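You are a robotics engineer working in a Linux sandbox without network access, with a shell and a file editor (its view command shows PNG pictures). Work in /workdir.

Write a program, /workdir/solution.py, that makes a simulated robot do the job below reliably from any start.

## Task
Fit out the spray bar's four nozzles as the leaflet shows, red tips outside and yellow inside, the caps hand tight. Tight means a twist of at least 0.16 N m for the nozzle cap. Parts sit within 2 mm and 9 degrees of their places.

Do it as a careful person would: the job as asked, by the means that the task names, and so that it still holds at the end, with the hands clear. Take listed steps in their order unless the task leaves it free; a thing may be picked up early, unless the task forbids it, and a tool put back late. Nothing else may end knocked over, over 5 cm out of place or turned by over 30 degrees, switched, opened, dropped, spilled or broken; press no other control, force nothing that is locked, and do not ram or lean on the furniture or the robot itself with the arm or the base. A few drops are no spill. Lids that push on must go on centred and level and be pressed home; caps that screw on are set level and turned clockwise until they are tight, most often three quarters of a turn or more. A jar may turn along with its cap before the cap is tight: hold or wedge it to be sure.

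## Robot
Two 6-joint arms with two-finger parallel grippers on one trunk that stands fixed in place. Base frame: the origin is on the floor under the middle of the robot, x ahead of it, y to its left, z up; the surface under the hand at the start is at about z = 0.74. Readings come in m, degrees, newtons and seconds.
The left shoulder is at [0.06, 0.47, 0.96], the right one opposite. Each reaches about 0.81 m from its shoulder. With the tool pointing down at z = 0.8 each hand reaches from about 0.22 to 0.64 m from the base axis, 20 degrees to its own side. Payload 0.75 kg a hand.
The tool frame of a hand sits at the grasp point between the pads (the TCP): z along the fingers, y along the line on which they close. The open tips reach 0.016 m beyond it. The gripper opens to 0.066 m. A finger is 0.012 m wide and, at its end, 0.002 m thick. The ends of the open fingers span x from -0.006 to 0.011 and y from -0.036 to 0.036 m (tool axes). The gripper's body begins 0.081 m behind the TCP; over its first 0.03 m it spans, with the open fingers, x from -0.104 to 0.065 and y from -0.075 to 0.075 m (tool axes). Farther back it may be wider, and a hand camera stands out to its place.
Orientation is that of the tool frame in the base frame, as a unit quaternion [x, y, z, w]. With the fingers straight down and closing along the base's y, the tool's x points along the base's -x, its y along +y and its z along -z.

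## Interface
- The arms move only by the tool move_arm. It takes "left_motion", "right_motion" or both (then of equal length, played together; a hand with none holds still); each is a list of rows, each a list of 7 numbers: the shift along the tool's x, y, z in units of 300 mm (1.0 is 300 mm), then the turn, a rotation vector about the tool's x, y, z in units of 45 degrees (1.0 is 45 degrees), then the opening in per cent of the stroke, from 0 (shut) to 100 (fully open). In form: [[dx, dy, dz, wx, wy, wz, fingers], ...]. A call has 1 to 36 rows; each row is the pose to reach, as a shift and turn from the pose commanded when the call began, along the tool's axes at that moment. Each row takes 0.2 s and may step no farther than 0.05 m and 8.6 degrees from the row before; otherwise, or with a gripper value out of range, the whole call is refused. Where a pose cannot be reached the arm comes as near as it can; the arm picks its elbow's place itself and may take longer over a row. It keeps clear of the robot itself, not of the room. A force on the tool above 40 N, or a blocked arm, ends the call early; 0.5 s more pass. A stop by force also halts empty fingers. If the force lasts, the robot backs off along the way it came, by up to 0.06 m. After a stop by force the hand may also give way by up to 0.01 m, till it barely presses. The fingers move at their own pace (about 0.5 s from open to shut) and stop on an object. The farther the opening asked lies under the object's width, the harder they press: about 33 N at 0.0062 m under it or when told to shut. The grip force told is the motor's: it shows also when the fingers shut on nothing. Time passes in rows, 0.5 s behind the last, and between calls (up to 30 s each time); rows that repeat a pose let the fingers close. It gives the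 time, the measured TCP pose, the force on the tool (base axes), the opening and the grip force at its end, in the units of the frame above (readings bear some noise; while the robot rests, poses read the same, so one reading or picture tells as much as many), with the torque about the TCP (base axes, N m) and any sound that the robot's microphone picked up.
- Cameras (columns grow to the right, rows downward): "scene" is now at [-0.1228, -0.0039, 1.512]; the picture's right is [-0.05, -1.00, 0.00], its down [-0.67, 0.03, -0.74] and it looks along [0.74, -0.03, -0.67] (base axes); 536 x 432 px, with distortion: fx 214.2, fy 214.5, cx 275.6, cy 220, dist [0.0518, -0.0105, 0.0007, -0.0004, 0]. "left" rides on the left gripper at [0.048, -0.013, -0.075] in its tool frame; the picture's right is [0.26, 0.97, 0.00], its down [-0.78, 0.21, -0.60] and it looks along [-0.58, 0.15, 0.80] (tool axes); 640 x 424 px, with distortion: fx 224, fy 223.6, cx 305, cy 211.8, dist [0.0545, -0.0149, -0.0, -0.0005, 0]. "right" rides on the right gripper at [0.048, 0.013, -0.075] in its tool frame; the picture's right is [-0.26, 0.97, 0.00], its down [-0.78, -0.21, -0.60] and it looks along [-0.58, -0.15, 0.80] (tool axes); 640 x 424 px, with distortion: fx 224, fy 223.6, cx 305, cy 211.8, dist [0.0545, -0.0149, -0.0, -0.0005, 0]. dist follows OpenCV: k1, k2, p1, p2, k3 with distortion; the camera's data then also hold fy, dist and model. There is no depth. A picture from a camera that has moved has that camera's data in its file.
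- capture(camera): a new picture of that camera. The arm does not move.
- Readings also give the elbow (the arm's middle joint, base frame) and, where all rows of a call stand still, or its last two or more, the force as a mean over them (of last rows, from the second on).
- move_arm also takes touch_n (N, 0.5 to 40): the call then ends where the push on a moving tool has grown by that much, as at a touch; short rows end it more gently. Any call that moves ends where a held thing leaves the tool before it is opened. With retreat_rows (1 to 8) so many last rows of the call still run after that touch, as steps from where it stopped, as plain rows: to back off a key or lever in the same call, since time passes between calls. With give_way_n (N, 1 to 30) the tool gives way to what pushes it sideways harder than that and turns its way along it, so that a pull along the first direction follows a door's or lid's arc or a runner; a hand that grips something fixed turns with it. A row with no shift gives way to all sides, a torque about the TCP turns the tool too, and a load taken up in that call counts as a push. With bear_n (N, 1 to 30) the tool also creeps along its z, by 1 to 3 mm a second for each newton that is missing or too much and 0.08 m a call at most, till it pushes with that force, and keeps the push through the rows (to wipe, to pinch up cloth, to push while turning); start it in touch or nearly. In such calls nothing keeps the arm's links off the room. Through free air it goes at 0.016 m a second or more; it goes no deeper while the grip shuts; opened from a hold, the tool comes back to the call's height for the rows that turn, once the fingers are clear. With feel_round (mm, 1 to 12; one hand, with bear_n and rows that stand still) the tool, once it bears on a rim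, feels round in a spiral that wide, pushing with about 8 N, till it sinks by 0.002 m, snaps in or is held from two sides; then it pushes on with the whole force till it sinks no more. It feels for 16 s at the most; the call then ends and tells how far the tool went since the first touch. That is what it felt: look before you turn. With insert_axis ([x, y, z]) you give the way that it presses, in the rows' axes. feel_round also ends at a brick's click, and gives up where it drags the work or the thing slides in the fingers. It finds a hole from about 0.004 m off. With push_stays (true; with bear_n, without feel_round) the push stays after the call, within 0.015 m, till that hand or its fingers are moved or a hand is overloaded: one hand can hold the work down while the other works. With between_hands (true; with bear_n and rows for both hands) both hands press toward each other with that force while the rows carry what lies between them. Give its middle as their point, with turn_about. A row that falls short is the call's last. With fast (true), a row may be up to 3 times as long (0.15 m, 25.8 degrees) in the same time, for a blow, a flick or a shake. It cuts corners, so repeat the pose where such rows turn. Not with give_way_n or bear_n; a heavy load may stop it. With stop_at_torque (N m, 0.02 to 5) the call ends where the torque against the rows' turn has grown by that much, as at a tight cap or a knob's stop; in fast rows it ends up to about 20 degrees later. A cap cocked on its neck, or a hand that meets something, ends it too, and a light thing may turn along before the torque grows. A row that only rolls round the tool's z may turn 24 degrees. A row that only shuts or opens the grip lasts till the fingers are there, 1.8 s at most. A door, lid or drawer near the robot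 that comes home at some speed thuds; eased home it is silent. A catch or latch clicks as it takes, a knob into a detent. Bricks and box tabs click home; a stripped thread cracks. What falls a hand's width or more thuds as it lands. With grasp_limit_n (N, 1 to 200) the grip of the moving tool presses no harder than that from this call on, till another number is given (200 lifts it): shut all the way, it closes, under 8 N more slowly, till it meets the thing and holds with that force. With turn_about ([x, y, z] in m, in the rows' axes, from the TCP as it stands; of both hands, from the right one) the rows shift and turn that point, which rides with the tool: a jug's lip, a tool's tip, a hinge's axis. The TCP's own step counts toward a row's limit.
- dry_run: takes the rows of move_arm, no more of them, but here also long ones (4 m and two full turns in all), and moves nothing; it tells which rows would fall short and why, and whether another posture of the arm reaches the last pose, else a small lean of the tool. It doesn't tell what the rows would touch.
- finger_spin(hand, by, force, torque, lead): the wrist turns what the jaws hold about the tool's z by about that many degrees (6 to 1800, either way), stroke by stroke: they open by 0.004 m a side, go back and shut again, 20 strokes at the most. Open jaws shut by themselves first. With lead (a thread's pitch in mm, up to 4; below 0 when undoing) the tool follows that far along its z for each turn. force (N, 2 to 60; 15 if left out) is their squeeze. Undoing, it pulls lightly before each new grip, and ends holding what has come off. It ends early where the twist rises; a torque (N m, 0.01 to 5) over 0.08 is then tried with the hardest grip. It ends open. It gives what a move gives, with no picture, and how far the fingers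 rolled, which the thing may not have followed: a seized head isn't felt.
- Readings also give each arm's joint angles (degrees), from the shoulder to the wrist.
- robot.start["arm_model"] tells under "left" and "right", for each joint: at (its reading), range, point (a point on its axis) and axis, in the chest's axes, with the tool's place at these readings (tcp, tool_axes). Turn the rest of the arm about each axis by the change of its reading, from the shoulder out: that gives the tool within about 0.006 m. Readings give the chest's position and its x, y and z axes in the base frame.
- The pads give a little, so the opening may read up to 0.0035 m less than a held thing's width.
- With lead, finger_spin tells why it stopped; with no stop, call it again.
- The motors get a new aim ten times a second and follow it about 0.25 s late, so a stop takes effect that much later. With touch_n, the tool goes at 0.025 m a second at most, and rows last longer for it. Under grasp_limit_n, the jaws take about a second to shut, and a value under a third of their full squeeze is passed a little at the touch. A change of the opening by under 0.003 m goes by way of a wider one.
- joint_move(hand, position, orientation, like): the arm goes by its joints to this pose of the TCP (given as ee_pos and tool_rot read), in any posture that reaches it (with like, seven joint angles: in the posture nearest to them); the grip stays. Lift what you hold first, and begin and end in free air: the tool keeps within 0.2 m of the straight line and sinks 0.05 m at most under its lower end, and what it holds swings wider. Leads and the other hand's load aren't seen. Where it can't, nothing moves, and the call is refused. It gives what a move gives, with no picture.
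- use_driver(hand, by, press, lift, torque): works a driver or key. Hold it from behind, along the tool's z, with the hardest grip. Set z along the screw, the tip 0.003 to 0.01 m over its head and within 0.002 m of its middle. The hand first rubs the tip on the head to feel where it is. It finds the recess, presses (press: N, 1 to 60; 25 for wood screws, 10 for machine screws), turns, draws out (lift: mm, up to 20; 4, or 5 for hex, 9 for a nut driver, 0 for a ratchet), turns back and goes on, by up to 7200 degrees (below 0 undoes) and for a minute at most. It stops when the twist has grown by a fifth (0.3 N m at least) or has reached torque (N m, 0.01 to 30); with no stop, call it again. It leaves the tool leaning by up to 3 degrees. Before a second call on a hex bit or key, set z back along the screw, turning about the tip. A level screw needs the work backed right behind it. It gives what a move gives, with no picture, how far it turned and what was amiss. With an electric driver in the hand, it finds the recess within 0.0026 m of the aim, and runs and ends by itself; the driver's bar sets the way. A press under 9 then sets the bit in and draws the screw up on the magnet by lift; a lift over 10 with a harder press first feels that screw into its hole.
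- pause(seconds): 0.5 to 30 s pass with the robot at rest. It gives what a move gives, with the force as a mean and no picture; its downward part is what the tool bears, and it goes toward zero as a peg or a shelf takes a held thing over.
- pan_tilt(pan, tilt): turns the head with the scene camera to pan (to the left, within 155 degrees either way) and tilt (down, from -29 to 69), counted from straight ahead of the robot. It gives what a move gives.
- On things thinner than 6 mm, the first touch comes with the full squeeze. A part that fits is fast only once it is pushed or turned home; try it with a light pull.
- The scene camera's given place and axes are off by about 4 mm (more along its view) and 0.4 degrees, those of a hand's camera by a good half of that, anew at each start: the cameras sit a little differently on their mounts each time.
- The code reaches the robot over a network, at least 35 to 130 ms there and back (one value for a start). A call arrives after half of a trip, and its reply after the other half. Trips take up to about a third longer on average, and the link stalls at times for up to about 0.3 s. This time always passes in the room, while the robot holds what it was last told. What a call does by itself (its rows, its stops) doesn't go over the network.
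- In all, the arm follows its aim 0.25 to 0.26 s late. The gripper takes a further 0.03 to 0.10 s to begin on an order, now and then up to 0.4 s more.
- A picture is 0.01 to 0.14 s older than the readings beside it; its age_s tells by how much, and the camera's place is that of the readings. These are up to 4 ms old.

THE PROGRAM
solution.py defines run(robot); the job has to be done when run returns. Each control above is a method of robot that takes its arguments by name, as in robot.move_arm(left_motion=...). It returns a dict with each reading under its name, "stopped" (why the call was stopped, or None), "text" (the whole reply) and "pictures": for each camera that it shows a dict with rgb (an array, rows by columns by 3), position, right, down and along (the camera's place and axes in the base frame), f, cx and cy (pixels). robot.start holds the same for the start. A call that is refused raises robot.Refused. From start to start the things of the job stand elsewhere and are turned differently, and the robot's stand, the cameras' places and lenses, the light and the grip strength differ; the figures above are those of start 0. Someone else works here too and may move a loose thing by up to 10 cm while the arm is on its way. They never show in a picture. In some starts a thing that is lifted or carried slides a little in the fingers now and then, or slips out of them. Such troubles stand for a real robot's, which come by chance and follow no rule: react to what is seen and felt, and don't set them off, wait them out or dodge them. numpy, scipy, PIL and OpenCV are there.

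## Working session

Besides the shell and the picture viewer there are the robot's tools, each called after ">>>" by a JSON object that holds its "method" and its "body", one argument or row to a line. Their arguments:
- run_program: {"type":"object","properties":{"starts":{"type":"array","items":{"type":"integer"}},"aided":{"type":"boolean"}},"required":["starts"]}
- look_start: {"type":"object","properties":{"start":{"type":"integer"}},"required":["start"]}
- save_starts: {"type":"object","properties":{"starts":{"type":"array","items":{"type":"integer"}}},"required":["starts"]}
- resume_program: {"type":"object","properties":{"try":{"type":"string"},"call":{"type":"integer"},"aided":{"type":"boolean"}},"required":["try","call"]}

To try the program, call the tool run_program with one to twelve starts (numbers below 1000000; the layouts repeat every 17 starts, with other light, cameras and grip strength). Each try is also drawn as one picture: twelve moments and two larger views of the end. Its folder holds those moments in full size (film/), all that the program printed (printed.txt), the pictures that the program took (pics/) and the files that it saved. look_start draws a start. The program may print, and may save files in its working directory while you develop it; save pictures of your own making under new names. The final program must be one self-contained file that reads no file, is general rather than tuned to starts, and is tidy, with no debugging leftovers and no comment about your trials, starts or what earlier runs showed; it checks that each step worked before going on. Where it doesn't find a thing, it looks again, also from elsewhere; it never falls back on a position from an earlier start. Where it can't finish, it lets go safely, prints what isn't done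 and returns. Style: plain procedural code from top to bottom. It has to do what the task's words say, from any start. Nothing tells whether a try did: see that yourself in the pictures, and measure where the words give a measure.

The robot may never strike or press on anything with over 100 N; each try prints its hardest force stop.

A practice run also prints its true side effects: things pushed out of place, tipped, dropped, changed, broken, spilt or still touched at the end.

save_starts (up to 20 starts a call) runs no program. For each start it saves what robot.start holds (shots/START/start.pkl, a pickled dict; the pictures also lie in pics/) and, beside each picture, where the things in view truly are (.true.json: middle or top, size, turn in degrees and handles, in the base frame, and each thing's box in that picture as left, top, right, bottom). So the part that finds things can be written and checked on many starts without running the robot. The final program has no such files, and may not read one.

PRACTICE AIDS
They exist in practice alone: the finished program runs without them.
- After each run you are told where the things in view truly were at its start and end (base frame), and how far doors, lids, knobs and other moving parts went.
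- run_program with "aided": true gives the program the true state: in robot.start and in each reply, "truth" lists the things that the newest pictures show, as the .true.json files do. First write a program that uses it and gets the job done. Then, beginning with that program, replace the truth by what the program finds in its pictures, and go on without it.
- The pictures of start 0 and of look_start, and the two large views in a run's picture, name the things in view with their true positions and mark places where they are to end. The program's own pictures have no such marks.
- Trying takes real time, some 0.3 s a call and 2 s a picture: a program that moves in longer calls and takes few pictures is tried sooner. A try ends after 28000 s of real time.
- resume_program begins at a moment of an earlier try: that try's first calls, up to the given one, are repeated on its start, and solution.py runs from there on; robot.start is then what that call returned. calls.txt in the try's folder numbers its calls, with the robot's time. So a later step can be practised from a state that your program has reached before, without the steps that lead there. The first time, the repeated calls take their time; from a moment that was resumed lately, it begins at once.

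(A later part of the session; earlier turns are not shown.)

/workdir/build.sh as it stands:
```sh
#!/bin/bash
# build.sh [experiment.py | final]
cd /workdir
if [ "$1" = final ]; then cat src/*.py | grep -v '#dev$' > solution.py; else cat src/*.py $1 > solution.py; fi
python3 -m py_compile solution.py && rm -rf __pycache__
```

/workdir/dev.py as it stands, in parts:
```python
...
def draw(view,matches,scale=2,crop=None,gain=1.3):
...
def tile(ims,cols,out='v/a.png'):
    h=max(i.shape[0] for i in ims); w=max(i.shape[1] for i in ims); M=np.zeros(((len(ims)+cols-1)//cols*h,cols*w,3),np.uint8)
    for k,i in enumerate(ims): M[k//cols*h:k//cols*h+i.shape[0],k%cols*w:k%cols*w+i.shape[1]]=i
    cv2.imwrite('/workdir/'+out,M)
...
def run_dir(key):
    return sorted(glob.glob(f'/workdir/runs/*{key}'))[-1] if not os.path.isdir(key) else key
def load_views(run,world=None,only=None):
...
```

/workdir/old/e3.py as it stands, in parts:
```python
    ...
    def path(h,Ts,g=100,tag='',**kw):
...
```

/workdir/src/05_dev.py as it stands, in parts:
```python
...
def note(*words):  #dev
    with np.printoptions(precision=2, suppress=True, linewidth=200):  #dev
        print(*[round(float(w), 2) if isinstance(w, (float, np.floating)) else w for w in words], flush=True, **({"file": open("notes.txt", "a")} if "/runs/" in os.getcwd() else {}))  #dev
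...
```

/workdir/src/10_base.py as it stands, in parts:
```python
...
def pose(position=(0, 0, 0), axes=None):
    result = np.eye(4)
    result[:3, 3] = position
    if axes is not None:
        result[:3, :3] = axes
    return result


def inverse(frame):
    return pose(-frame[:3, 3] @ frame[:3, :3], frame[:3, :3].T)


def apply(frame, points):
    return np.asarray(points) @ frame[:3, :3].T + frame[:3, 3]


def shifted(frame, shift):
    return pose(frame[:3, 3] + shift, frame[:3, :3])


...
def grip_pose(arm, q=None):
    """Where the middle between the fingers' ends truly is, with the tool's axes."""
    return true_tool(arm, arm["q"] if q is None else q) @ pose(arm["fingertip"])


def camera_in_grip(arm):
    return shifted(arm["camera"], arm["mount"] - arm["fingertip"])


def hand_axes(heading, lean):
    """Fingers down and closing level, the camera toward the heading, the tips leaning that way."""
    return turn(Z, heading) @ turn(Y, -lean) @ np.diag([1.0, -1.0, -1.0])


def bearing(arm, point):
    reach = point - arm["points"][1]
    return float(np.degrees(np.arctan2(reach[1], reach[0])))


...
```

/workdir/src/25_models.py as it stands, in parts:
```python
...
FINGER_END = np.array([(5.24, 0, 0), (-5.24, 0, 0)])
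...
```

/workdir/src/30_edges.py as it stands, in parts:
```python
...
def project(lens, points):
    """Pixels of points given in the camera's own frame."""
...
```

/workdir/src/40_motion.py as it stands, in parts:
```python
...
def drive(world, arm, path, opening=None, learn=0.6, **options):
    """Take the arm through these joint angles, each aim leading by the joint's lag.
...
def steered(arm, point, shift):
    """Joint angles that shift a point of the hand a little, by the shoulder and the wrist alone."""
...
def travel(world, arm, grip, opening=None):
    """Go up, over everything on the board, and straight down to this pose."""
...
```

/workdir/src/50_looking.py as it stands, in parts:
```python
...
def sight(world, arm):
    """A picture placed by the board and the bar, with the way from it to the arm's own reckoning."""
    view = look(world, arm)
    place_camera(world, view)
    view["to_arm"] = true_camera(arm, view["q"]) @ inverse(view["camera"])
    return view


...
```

>>> {"method": "run_program", "body": {
  "starts": [7,9],
  "aided": true
}}

```text
start 7: the program ran to its end; ended at 950 s after 575 calls; force stops 0; side effects: none; picture: runs/022_start7/film.png
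truly, at the start (base frame, m): nozzle strainer middle [0.48, 0.346, 0.752], turned 98.0 degrees; swirl core middle [0.42, 0.011, 0.758], turned 33.0 degrees; red spray tip middle [0.37, -0.09, 0.761], turned 18.0 degrees; nozzle strainer middle [0.371, 0.149, 0.766], turned 126.0 degrees; swirl core middle [0.501, 0.035, 0.758], turned 12.0 degrees; nozzle strainer middle [0.398, 0.309, 0.766], turned 160.0 degrees; swirl core middle [0.544, 0.326, 0.758], turned -88.0 degrees; yellow spray tip middle [0.384, -0.026, 0.761], turned -114.0 degrees; nozzle strainer middle [0.532, 0.193, 0.766], turned 164.0 degrees; swirl core middle [0.338, 0.232, 0.744], turned 26.0 degrees; red spray tip middle [0.375, 0.085, 0.761], turned 48.0 degrees; nozzle cap middle [0.515, -0.334, 0.749], turned -174.0 degrees; nozzle cap middle [0.579, -0.209, 0.763], turned -114.0 degrees; nozzle cap middle [0.435, -0.059, 0.763], turned -154.0 degrees; nozzle cap middle [0.418, -0.286, 0.763], turned 91.0 degrees; blue spray tip middle [0.49, -0.05, 0.761], turned -90.0 degrees
truly, at the end (base frame, m): swirl core middle [0.501, 0.035, 0.758], turned 12.0 degrees; swirl core middle [0.438, 0.279, 0.758], turned 103.0 degrees; swirl core middle [0.338, 0.232, 0.744], turned 26.0 degrees; nozzle cap middle [0.515, -0.334, 0.749], turned -174.0 degrees; nozzle cap middle [0.579, -0.209, 0.763], turned -114.0 degrees; nozzle cap middle [0.435, -0.059, 0.763], turned -154.0 degrees; nozzle cap middle [0.418, -0.286, 0.763], turned 91.0 degrees; spark plug packet middle [0.48, -0.475, 0.75], turned -6.0 degrees; service kit box left front ear middle [0.426, -0.58, 0.741], turned to -0.0 degrees (shut 90.0, open 0.0); service kit box left side middle [0.514, -0.58, 0.741], turned to 0.0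 degrees (shut 90.0, open 0.0); service kit box inner wall middle [0.375, -0.7, 0.741], turned to -0.0 degrees (shut 90.0, open 0.0); service kit box wall top middle [0.401, -0.7, 0.741], turned to -0.0 degrees (shut 90.0, open 0.0); service kit box front wall middle [0.428, -0.7, 0.741], turned to -0.0 degrees (shut 90.0, open 0.0); fuel filter packet middle [0.6, -0.475, 0.75], turned -85.0 degrees; blue spray tip middle [0.49, -0.234, 0.761], turned -90.0 degrees; service kit box left back ear middle [0.598, -0.58, 0.741], turned to 0.0 degrees (shut 90.0, open 0.0)
truly, parts that move: service kit box left front ear turns from 90 (shut) to 0 (open) degrees: -0 at the start, -0 to -0 on the way, -0 at the end; service kit box left side turns from 90 (shut) to 0 (open) degrees: 0 at the start, 0 to 0 on the way, 0 at the end; service kit box inner wall turns from 90 (shut) to 0 (open) degrees: -0 at the start, -0 to -0 on the way, -0 at the end; service kit box wall top turns from 90 (shut) to 0 (open) degrees: -0 at the start, -0 to -0 on the way, -0 at the end; service kit box front wall turns from 90 (shut) to 0 (open) degrees: -0 at the start, -0 to -0 on the way, -0 at the end; service kit box left back ear turns from 90 (shut) to 0 (open) degrees: 0 at the start, 0 to 0 on the way, 0 at the end

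start 9: the program crashed; ended at 878 s after 533 calls; force stops 0; side effects: bar core3 is still touched; picture: runs/022_start9/film.png
truly, at the start (base frame, m): nozzle strainer middle [0.56, 0.312, 0.766], turned 176.0 degrees; swirl core middle [0.421, 0.008, 0.758], turned -156.0 degrees; red spray tip middle [0.404, 0.043, 0.761], turned 95.0 degrees; nozzle strainer middle [0.38, 0.09, 0.766], turned 145.0 degrees; swirl core middle [0.532, 0.176, 0.758], turned 107.0 degrees; yellow spray tip middle [0.384, -0.364, 0.748], turned -60.0 degrees; nozzle strainer middle [0.344, 0.111, 0.752], turned -12.0 degrees; swirl core middle [0.414, -0.038, 0.758], turned 107.0 degrees; yellow spray tip middle [0.383, -0.264, 0.761], turned 5.0 degrees; nozzle strainer middle [0.455, 0.312, 0.766], turned 142.0 degrees; swirl core middle [0.367, 0.019, 0.758], turned -96.0 degrees; red spray tip middle [0.404, -0.086, 0.761], turned 50.0 degrees; nozzle cap middle [0.361, -0.061, 0.763], turned 162.0 degrees; nozzle cap middle [0.478, -0.361, 0.749], turned -2.0 degrees; nozzle cap middle [0.531, -0.28, 0.763], turned -160.0 degrees; nozzle cap middle [0.431, -0.281, 0.763], turned 165.0 degrees
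truly, at the end (base frame, m): yellow spray tip middle [0.384, -0.364, 0.748], turned -60.0 degrees; nozzle strainer middle [0.58, -0.036, 0.784], turned 7.0 degrees; swirl core middle [0.414, -0.038, 0.758], turned 106.0 degrees; yellow spray tip middle [0.383, -0.264, 0.761], turned 5.0 degrees; swirl core middle [0.581, 0.053, 0.823], turned -153.0 degrees; red spray tip middle [0.404, -0.086, 0.761], turned 50.0 degrees; nozzle cap middle [0.361, -0.061, 0.763], turned 162.0 degrees; nozzle cap middle [0.478, -0.361, 0.749], turned -2.0 degrees; nozzle cap middle [0.531, -0.28, 0.763], turned -160.0 degrees; nozzle cap middle [0.431, -0.281, 0.763], turned 165.0 degrees; spray bar pipe middle [0.595, 0.009, 0.781], turned -90.0 degrees; spray bar board middle [0.505, 0.01, 0.752], turned -90.0 degrees; blue spray tip middle [0.49, -0.05, 0.761], turned -90.0 degrees; spray bar leaflet middle [0.787, 0.02, 0.873], turned -88.0 degrees; spark plug packet middle [0.48, -0.475, 0.75], turned -6.0 degrees; service kit box left front ear middle [0.426, -0.58, 0.741], turned to -0.0 degrees (shut 90.0, open 0.0)
truly, parts that move: service kit box left front ear turns from 90 (shut) to 0 (open) degrees: -0 at the start, -0 to -0 on the way, -0 at the end; service kit box left side turns from 90 (shut) to 0 (open) degrees: 0 at the start, 0 to 0 on the way, 0 at the end; service kit box inner wall turns from 90 (shut) to 0 (open) degrees: -0 at the start, -0 to -0 on the way, -0 at the end; service kit box wall top turns from 90 (shut) to 0 (open) degrees: -0 at the start, -0 to -0 on the way, -0 at the end; service kit box front wall turns from 90 (shut) to 0 (open) degrees: -0 at the start, -0 to -0 on the way, -0 at the end
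Looking again, as the fingers did not get down to a strainer.
Traceback (most recent call last):
  File "solution.py", line 1405, in run
    work(world)
    ~~~~^^^^^^^
  File "solution.py", line 1388, in work
    if advance(world, kind, index, count):
       ~~~~~~~^^^^^^^^^^^^^^^^^^^^^^^^^^^
  File "solution.py", line 1351, in advance
    if insert(world, arm, index):
       ~~~~~~^^^^^^^^^^^^^^^^^^^
  File "solution.py", line 1242, in insert
    top, foot = hover(world, arm, index)
                ~~~~~^^^^^^^^^^^^^^^^^^^
  File "solution.py", line 1226, in hover
    travel(world, arm, pose(neck_top(world, index) + 16 * Z - axes @ apply(held, -half * Z), axes))
    ~~~~~~^^^^^^^^^^^^^^^^^^^^^^^^^^^^^^^^^^^^^^^^^^^^^^^^^^^^^^^^^^^^^^^^^^^^^^^^^^^^^^^^^^^^^^^^^
  File "solution.py", line 620, in travel
    return drive(world, arm, [*rise, *over, *descent, solve_joints(arm, grip)], opening)
  File "solution.py", line 560, in drive
    arm["way"] = np.clip(0.7 * arm["way"] + 1500 * (q - previous), -1, 1)
                                                    ~~^~~~~~~~~~
TypeError: unsupported operand type(s) for -: 'NoneType' and 'float'
```

```bash
cd /workdir; grep -v 'refit\|  neck\|   top' runs/022_start7/notes.txt | cut -c1-150 | head -90
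```

```text
STEP 0 strainer 0 call 2 time None
board 0.1 [504.  12. 754.] 0.0
fingers left [-0.81  0.96 -1.22] 0.94
fingers right [ 2.86  0.1  -1.65] 0.97
calibration [ 0.17  0.08 -0.43 -0.57  3.89  1.62  0.21 -0.58  1.45  1.35  1.29 -1.75 -0.37 -0.17  0.62  1.27  1.68  0.8  -1.93 -0.39 -0.61  1.47 -0.83
parts red 0.92 t1 red 0.92 t0 blu 0.90 t1 blu 0.91 t1 yel 0.92 t0 yel 0.77 t1 cor 0.83 t5 cor 0.89 t0 cor 0.84 t3 cor 0.82 t1 cap 0.74 t1 cap 0.67 t0 
call 62
  direct 12.0
  pick left strainer 288 32 err [ 0.38 -0.39  0.98] 2 width 14.0 T:str 480,346,752 t0 y98
  in hand 29 0.91 [ 0.17 -0.03 -3.24] turn [-0.25 -3.62 -0.15] T:str 580,145,836 t1 y173
  in hand 30 0.89 [ 0.1  -0.03 -3.15] turn [-0.2  -3.7  -0.12] T:str 582,145,825 t0 y174
  down strainer [ -1.51   0.83 -13.58] 31 T:str 583,144,805 t0 y174
  after 32 T:str 581,145,784 t0 y174
STEP 1 strainer 1 call 81 time 176.9
  direct 12.0
  pick left strainer 276 32 err [-0.18 -0.43  0.18] 1 width 14.0 T:str 398,309,766 t0 y160
  in hand 35 0.82 [ 0.23  0.03 -2.01] turn [-0.22  1.73 -0.13] T:str 577,56,833 t2 y-139
  in hand 36 0.87 [ 0.1   0.03 -1.75] turn [-0.12  1.77 -0.07] T:str 580,56,826 t1 y-139
  down strainer [ -0.92  -0.27 -15.51] 37 T:str 581,54,804 t2 y-139
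  after 38 T:str 580,55,784 t0 y-151
STEP 2 strainer 2 call 107 time 227.4
  direct 11.22
  pick left strainer 252 41 err [0.13 0.3  0.28] 1 width 14.1 T:str 532,193,766 t0 y164
  in hand 41 0.81 [ 1.49  0.13 -2.36] turn [ 0.06 -0.3   0.05] T:str 578,-35,833 t1 y-117
  in hand 42 0.82 [ 1.38  0.19 -2.19] turn [-0.06 -0.48 -0.05] T:str 580,-35,827 t0 y-117
  down strainer [ -1.05   0.12 -13.83] 43 T:str 581,-36,806 t1 y-118
  after 44 T:str 581,-35,784 t0 y-117
STEP 3 strainer 3 call 132 time 275.2
  direct 10.5
  pick right strainer 72 37 err [0.47 0.03 0.25] 4 width 14.1 T:str 371,149,766 t0 y126
  in hand 47 0.81 [-0.43  0.02 -2.44] turn [ 0.66 -0.66  0.5 ] T:str 580,-126,838 t0 y122
  in hand 48 0.81 [-0.59  0.01 -2.22] turn [ 0.57 -0.73  0.43] T:str 580,-124,825 t2 y123
  down strainer [ -0.45   0.69 -14.4 ] 49 T:str 581,-125,804 t2 y123
  after 50 T:str 580,-124,784 t0 y124
STEP 4 core 0 call 164 time 322.6
  direct 12.0
  pick left core 300 32 err [-0.32 -0.44  1.24] 2 width 14.1 T:cor 544,326,758 t0 y-88
  in hand 53 0.59 [-0.18  0.23 -0.28] turn [ 2.18 -1.07  1.35] T:str 581,146,784 t0 y174;cor 581,147,827 t8 y-35
  in hand 54 0.74 [ 0.5   0.32 -2.04] turn [-0.    0.16 -0.  ] T:str 581,146,784 t0 y174;cor 581,146,820 t8 y-35
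  down core [ 2.72 -0.08  1.57] 55 T:str 582,145,784 t2 y174;cor 583,145,813 t8 y-35
  in hand 56 0.85 [ 0.32 -0.14 -0.66] turn [-0.05  0.12 -0.03] T:str 581,145,784 t0 y174;cor 580,146,826 t7 y-35
  in hand 57 0.82 [ 0.27 -0.08 -0.47] turn [-0.43 -2.94 -0.27] T:str 581,145,784 t0 y174;cor 581,146,817 t7 y-35
  down core [ 3.62 -0.07  2.18] 58 T:str 582,145,785 t4 y174;cor 585,144,813 t4 y-34
  in hand 59 0.77 [-0.5  -0.    0.55] turn [-0.13 -2.08 -0.07] T:str 581,145,784 t0 y174;cor 585,143,829 t1 y-34
  in hand 60 0.81 [-0.21 -0.11 -0.01] turn [ 0.31 -2.2   0.23] T:str 581,145,784 t0 y174;cor 581,145,818 t2 y-34
  down core [ 1.95 -0.33  2.21] 61 T:str 581,145,784 t1 y174;cor 583,144,813 t1 y-34
  in hand 62 0.8 [-0.22  0.22  0.45] turn [-0.4   7.39 -0.31] T:cor 440,278,771 t11 y6
  set down [428.11 280.09 757.7 ] tilt 7.43 gap 0.49 [ 0.2   0.42 -0.59]
  direct 12.0
  pick left core 276 32 err [-0.19  0.32  1.08] 1 width 14.1 T:cor 437,279,758 t0 y7
  in hand 65 0.82 [ 1.52  0.18 -2.24] turn [-0.97 -0.46 -0.6 ] T:cor 582,145,828 t8 y84
  in hand 66 0.75 [ 0.91  0.14 -1.44] turn [0.59 2.5  0.36] T:str 580,145,784 t0 y174;cor 580,145,818 t9 y84
  down core [ 1.45 -0.21  0.88] 67 T:str 581,145,784 t1 y174;cor 582,145,813 t9 y84
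  in hand 68 0.82 [ 0.75  0.08 -0.93] turn [-1.33 -0.95 -0.76] T:str 581,145,784 t0 y174;cor 581,143,828 t10 y84
  in hand 69 0.8 [ 0.71  0.09 -1.28] turn [-0.65 -1.02 -0.38] T:str 581,145,784 t0 y174;cor 581,145,817 t11 y84
  down core [ 0.83 -0.03  1.83] 70 T:cor 582,145,812 t10 y84
  in hand 71 0.83 [ 0.38 -0.02 -0.52] turn [-0.32 -0.33 -0.19] T:str 581,145,784 t0 y174;cor 581,145,825 t9 y84
  in hand 72 0.81 [ 0.32 -0.   -0.51] turn [ 0.07 -0.11  0.04] T:str 581,145,784 t0 y174;cor 580,145,816 t9 y84
  down core [ 1.58 -0.46  2.77] 73 T:str 581,145,784 t1 y174;cor 582,144,813 t8 y84
  in hand 74 0.85 [-0.37  0.08  0.87] turn [0.25 2.69 0.14] T:cor 433,284,767 t1 y125
  set down [427.47 280.08 757.7 ] tilt 2.7 gap 1.58 [0.79 0.56 0.26]
  direct 12.0
  pick left core 276 32 err [ 0.3  -0.33  0.6 ] 7 width 13.9 T:cor 436,279,758 t0 y124
  in hand 77 0.76 [ 1.59  0.21 -1.07] turn [-1.04 -3.14 -0.64] T:str 581,145,784 t0 y174;cor 582,145,829 t8 y-159
  in hand 78 0.8 [ 1.61  0.17 -1.13] turn [-1.33 -3.12 -0.82] T:cor 581,145,817 t9 y-159
  down core [ 0.45 -0.82 -0.04] 79 T:str 581,145,784 t0 y174;cor 581,144,812 t9 y-159
  in hand 80 0.72 [ 0.18  0.07 -0.11] turn [0.54 1.47 0.33] T:str 581,145,784 t0 y174;cor 580,145,828 t5 y-159
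  in hand 81 0.71 [ 0.17  0.06 -0.33] turn [-0.68  0.98 -0.51] T:str 581,145,784 t0 y174;cor 581,144,819 t5 y-159
  down core [ 0.63 -0.87  1.17] 82 T:str 581,145,784 t0 y174;cor 582,144,812 t2 y-160
  in hand 83 0.84 [-0.11  0.   -0.13] turn [ 0.94 -2.37  0.76] T:str 581,145,784 t0 y174;cor 580,145,826 t3 y-160
  in hand 84 0.79 [-0.07 -0.06 -0.28] turn [ 1.15 -1.71  0.87] T:str 581,145,784 t0 y174;cor 582,145,819 t3 y-160
  down core [ 1.1  -0.75  1.43] 85 T:str 581,145,784 t1 y174;cor 582,144,812 t2 y-160
  in hand 86 0.83 [-0.5   0.14  0.53] turn [-1.37  3.12 -1.06] T:cor 437,281,769 t8 y-119
  set down [428.78 280.34 757.7 ] tilt 4.2 gap 0.02 [-0.68  0.14 -0.46]
  direct 12.0
  pick left core 276 32 err [ 0.27 -0.45  0.26] 1 width 14.1 T:cor 437,279,758 t0 y-119
  in hand 89 0.77 [ 0.61 -0.06 -0.57] turn [0.62 1.69 0.38] T:str 581,145,784 t0 y174;cor 582,143,831 t8 y-43
  in hand 90 0.77 [ 1.24  0.27 -2.42] turn [-2.55 -4.89 -1.57] T:str 581,145,784 t0 y174;cor 581,144,820 t9 y-43
  down core [ 1.66 -1.05  0.99] 91 T:str 581,145,784 t1 y174;cor 582,144,813 t8 y-43
  in hand 92 0.81 [-0.03  0.07 -0.04] turn [ 0.04  1.67 -0.08] T:str 580,145,784 t0 y174;cor 579,145,829 t1 y-44
  in hand 93 0.73 [-0.11 -0.12 -0.22] turn [0.5  0.12 0.36] T:str 580,145,784 t0 y174;cor 581,144,818 t1 y-44
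  down core [ 1.47 -1.12  1.19] 94 T:str 581,145,784 t0 y174;cor 582,143,813 t1 y-44
  in hand 95 0.71 [-0.03  0.05  0.19] turn [0.11 0.84 0.04] T:str 581,145,784 t0 y174;cor 581,144,831 t1 y-44
  in hand 96 0.77 [-0.06 -0.02  0.16] turn [ 0.29 -0.05  0.22] T:str 581,145,784 t0 y174;cor 581,144,817 t1 y-44
  down core [ 2.69 -1.3   0.96] 97 T:str 580,145,784 t0 y174;cor 584,142,813 t1 y-44
  in hand 98 0.85 [-0.01  0.14 -0.29] turn [-0.7   4.06 -0.72] T:cor 440,276,772 t9 y-4
  set down [428.17 279.73 757.7 ] tilt 5.14 gap 0.8 [-0.13  0.69 -0.01]
  direct 12.0
  pick left core 276 32 err [0.57 0.35 0.72] 7 width 14.0 T:cor 437,279,758 t0 y-4
  in hand 101 0.76 [ 1.12  0.17 -1.15] turn [-0.52 -2.96 -0.28] T:str 580,145,784 t0 y174;cor 581,144,829 t8 y74
```

```bash
cd /workdir; cat > tips.py <<'EOF'
# tips.py run n n n ... : crops around the fingertips
from dev import *
run=run_dir(sys.argv[1]); ns=[int(a) for a in sys.argv[2:]]; ims=[]
w=pickle.load(open(sorted(glob.glob(run+'/[st]*.pkl'),key=os.path.getmtime)[-1],'rb'))
S=int(os.environ.get('S',90)); 
for v in load_views(run,only=ns):
    a=w['arms'][v['hand']]; c=project(v['lens'],apply(inverse(camera_in_grip(a)),np.array([-2,0,2.])))
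    im=draw(v,[],370//S,(c[0]-S//2,c[1]-S//2,S,S),1); im=(255*(im/255.)**.6).astype(np.uint8)
    cv2.putText(im,str(v['n']),(3,14),0,.5,(0,255,0)); ims.append(im)
tile(ims,4)
EOF
python3 tips.py 022_start7 32 63 64 65 66 67 78 79 69 70 54 55; grep -A12 'pick left core 276 32 err \[-0.19' runs/022_start7/notes.txt | cut -c1-170;  grep -B2 'pick left core 276 32 err \[-0.19' runs/022_start7/notes.txt; grep 'down core' runs/022_start9/notes.txt | cut -c1-130
```

```text
  pick left core 276 32 err [-0.19  0.32  1.08] 1 width 14.1 T:cor 437,279,758 t0 y7
  in hand 65 0.82 [ 1.52  0.18 -2.24] turn [-0.97 -0.46 -0.6 ] T:cor 582,145,828 t8 y84
  neck 65 [ 0.05 -0.54  0.24  0.03 -0.   -0.04] bar [74.76 -0.4 ] local [-0.02  0.01] 0.27
   top [571.41 146.07 808.76] foot [-2.82  0.26  0.54] err [ 0.46 -0.35  0.33] 2
  in hand 66 0.75 [ 0.91  0.14 -1.44] turn [0.59 2.5  0.36] T:str 580,145,784 t0 y174;cor 580,145,818 t9 y84
  neck 66 [ 0.01 -0.54  0.63 -0.04  0.02  0.02] bar [74.77 -0.35] local [0.08 0.03] 0.34
   top [571.61 146.3  808.36] foot [-3.27  0.11  1.43] err [-0.31  0.35  0.64] 2
  down core [ 1.45 -0.21  0.88] 67 T:str 581,145,784 t1 y174;cor 582,145,813 t9 y84
  in hand 68 0.82 [ 0.75  0.08 -0.93] turn [-1.33 -0.95 -0.76] T:str 581,145,784 t0 y174;cor 581,143,828 t10 y84
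  neck 68 [ 0.01 -0.5   0.37  0.06 -0.05  0.03] bar [74.82 -0.4 ] local [0.12 0.01] 0.25
   top [571.58 145.98 808.65] foot [-2.57  0.29  0.47] err [-0.21  0.12  0.62] 2
  in hand 69 0.8 [ 0.71  0.09 -1.28] turn [-0.65 -1.02 -0.38] T:str 581,145,784 t0 y174;cor 581,145,817 t11 y84
  neck 69 [-0.   -0.34  0.57 -0.03 -0.    0.11] bar [74.86 -0.35] local [ 0.17 -0.  ] 0.25
  refit 63 0.89 [-0.86 -0.34  0.  ]
  refit 64 0.83 [-0.04 -0.   -0.  ]
  pick left core 276 32 err [-0.19  0.32  1.08] 1 width 14.1 T:cor 437,279,758 t0 y7
  down core [ 1.06 -0.42 -0.43] 95 T:str 581,145,784 t1 y177;cor 582,144,812 t6 y55
  down core [ 0.46 -0.26  0.16] 98 T:str 581,145,784 t0 y177;cor 581,145,812 t3 y55
  down core [ 0.3  -0.3   0.19] 101 T:str 581,145,784 t0 y177;cor 581,144,812 t5 y55
  down core [ 0.2  -0.07 -1.92] 107 T:str 581,145,784 t0 y177;cor 581,145,812 t1 y142
  down core [ 0.52 -0.14 -2.18] 110 T:str 581,145,784 t0 y177;cor 581,144,812 t1 y143
  down core [ 0.44  0.74 -1.63] 113 T:str 581,145,784 t0 y177;cor 582,145,812 t6 y143
  down core [ 0.52  0.1  -1.5 ] 119 T:str 581,145,784 t0 y177;cor 581,144,812 t1 y-129
  down core [-0.18  0.21 -2.23] 122 T:str 581,145,784 t1 y177;cor 582,144,812 t3 y-127
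  down core [-1.1   0.93 -2.82] 125 T:str 581,145,784 t0 y177;cor 580,145,812 t2 y-126
  down core [ 0.91  0.14 -0.9 ] 131 T:str 581,55,784 t0 y148;cor 581,54,812 t9 y-150
  down core [ 0.68  0.49 -0.22] 134 T:cor 581,55,812 t8 y-154
  down core [ 0.81 -0.06 -1.33] 137 T:cor 581,54,812 t11 y-154
  down core [-0.46 -0.05 -2.02] 143 T:str 581,55,784 t0 y148;cor 580,55,811 t17 y-151
  down core [ 0.75 -0.53 -2.01] 146 T:cor 581,54,811 t19 y-153
```

View /workdir/v/a.png

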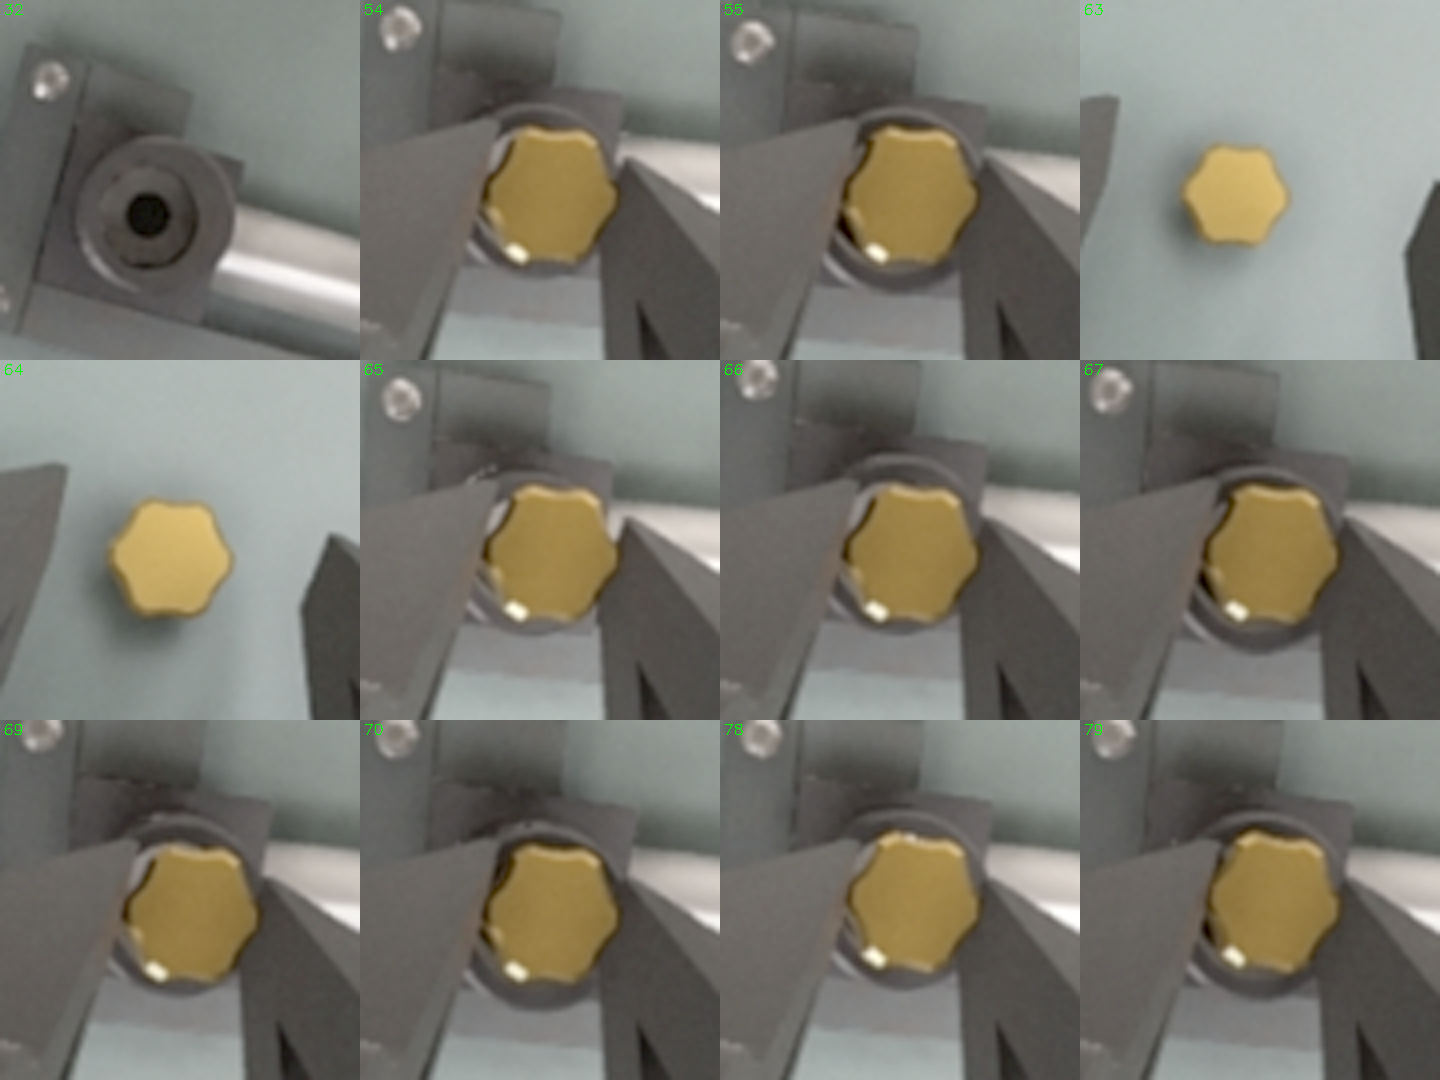

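```bash
cd /workdir; cat > x/common.py <<'EOF'
def resume(robot,f):
    world=pickle.load(open('/workdir/runs/'+f+'.pkl','rb')); world['robot']=robot; world.pop('until',None)
    return world
EOF
cat > x/e13.py <<'EOF'
def run(robot):
    world=resume(robot,'022_start7/t0'); arm=world['arms']['left']
    P=apply(world['board'],(-70,230,0))
    for lean in (0,15,32,40,-20,-38):
        hd=bearing(arm,P)+(40 if lean>0 else 180)
        G=pose(P,hand_axes(hd,lean))
        travel(world,arm,shifted(G,12*Z),14)
        v=sight(world,arm); out=[]
        for i in range(9):
            r=drive(world,arm,[steered(arm,np.zeros(3),-2*Z)],learn=0)
            c=apply(inverse(v['to_arm'])@grip_pose(arm),FINGER_END)[:,2].min()-754
            out.append('%.1f/%.0f'%(c,r['left_wrist_force'][2]))
        note(lean,v['fit'][0][:3],*out)
EOF
./build.sh "x/common.py x/e13.py"; sed -n 62,63p runs/022_start7/calls.txt
```

```text
62 115.2 s move_arm
63 146.5 s move_arm
```

>>> {"method": "resume_program", "body": {
  "try": "022_start7",
  "call": 62
}}

```text
start 7: the program ran to its end; ended at 192 s after 68 calls; force stops 0; side effects: bar board is still touched; picture: runs/023_start7/film.png
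truly, at the start (base frame, m): nozzle strainer middle [0.48, 0.346, 0.752], turned 98.0 degrees; swirl core middle [0.42, 0.011, 0.758], turned 33.0 degrees; red spray tip middle [0.37, -0.09, 0.761], turned 18.0 degrees; nozzle strainer middle [0.371, 0.149, 0.766], turned 126.0 degrees; swirl core middle [0.501, 0.035, 0.758], turned 12.0 degrees; nozzle strainer middle [0.398, 0.309, 0.766], turned 160.0 degrees; swirl core middle [0.544, 0.326, 0.758], turned -88.0 degrees; yellow spray tip middle [0.384, -0.026, 0.761], turned -114.0 degrees; nozzle strainer middle [0.532, 0.193, 0.766], turned 164.0 degrees; swirl core middle [0.338, 0.232, 0.744], turned 26.0 degrees; red spray tip middle [0.375, 0.085, 0.761], turned 48.0 degrees; nozzle cap middle [0.515, -0.334, 0.749], turned -174.0 degrees; nozzle cap middle [0.579, -0.209, 0.763], turned -114.0 degrees; nozzle cap middle [0.435, -0.059, 0.763], turned -154.0 degrees; nozzle cap middle [0.418, -0.286, 0.763], turned 91.0 degrees; blue spray tip middle [0.49, -0.05, 0.761], turned -90.0 degrees
truly, at the end (base frame, m): nozzle strainer middle [0.48, 0.346, 0.752], turned 98.0 degrees; swirl core middle [0.42, 0.011, 0.758], turned 33.0 degrees; nozzle strainer middle [0.371, 0.149, 0.766], turned 126.0 degrees; nozzle strainer middle [0.398, 0.309, 0.766], turned 160.0 degrees; nozzle strainer middle [0.532, 0.193, 0.766], turned 164.0 degrees; red spray tip middle [0.375, 0.085, 0.762], turned 48.0 degrees; nozzle cap middle [0.515, -0.334, 0.749], turned -174.0 degrees; nozzle cap middle [0.579, -0.209, 0.763], turned -114.0 degrees; nozzle cap middle [0.435, -0.059, 0.763], turned -154.0 degrees; nozzle cap middle [0.418, -0.286, 0.763], turned 91.0 degrees; spray bar board middle [0.505, 0.01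, 0.752], turned -90.0 degrees; spark plug packet middle [0.48, -0.475, 0.75], turned -6.0 degrees; service kit box left front ear middle [0.426, -0.58, 0.741], turned to -0.0 degrees (shut 90.0, open 0.0); spray bar pipe middle [0.595, 0.01, 0.781], turned -90.0 degrees; service kit box left side middle [0.514, -0.58, 0.741], turned to 0.0 degrees (shut 90.0, open 0.0); service kit box inner wall middle [0.375, -0.7, 0.741], turned to -0.0 degrees (shut 90.0, open 0.0)
truly, parts that move: service kit box left front ear turns from 90 (shut) to 0 (open) degrees: -0 at the start, -0 to -0 on the way, -0 at the end; service kit box left side turns from 90 (shut) to 0 (open) degrees: 0 at the start, 0 to 0 on the way, 0 at the end; service kit box inner wall turns from 90 (shut) to 0 (open) degrees: -0 at the start, -0 to -0 on the way, -0 at the end
```

```bash
cd /workdir; cat runs/023_start7/notes.txt
```

```text
0 [-0.42 -0.59 -0.1 ] 11.5/1 9.9/2 7.2/1 4.0/2 2.1/3 -0.7/3 -0.8/10 -0.8/11 -0.8/11
15 [-0.15 -0.65  0.42] 9.5/2 7.3/2 5.2/2 1.6/3 0.6/5 0.5/6 0.5/8 0.4/9 0.5/9
32 [ 0.77 -0.36  0.06] 9.1/1 7.4/2 5.7/2 2.5/2 0.5/3 0.3/15 0.3/15 0.3/14 0.4/13
40 [ 1.18 -0.58  0.28] 4.1/3 1.6/2 0.8/7 0.7/10 0.7/10 0.6/10 0.7/8 0.7/8 0.7/8
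-20 [-0.06 -1.2  -0.4 ] 7.5/2 5.3/2 3.2/2 -0.4/4 -0.6/6 -0.6/9 -0.7/10 -0.7/12 -0.7/12
-38 [ 0.58  0.87 -0.14] -0.2/16 -0.3/18 -0.4/22 -0.4/22 -0.5/22 -0.5/23 -0.5/22 -0.5/24 -0.6/23
```

```bash
cd /workdir && ls && wc -l src/*.py && cat build.sh
```

```text
build.sh
dev.py
ed.py
geo1.py
geo2.py
geo3.py
geo_fit.pkl
geo_views.pkl
kin.py
list.py
mont.py
old
pics
recal.py
runs
shots
solution.py
src
start0
t1.py
t2.py
t3.py
t4.py
t5.py
t6.py
tips.py
v
x
   20 src/05_dev.py
  184 src/10_base.py
  100 src/20_shapes.py
   69 src/25_models.py
  146 src/30_edges.py
  140 src/40_motion.py
  149 src/50_looking.py
  167 src/60_finding.py
  151 src/70_planning.py
  196 src/80_handling.py
   84 src/90_job.py
 1406 total
#!/bin/bash
# build.sh [experiment.py | final]
cd /workdir
if [ "$1" = final ]; then cat src/*.py | grep -v '#dev$' > solution.py; else cat src/*.py $1 > solution.py; fi
python3 -m py_compile solution.py && rm -rf __pycache__
```

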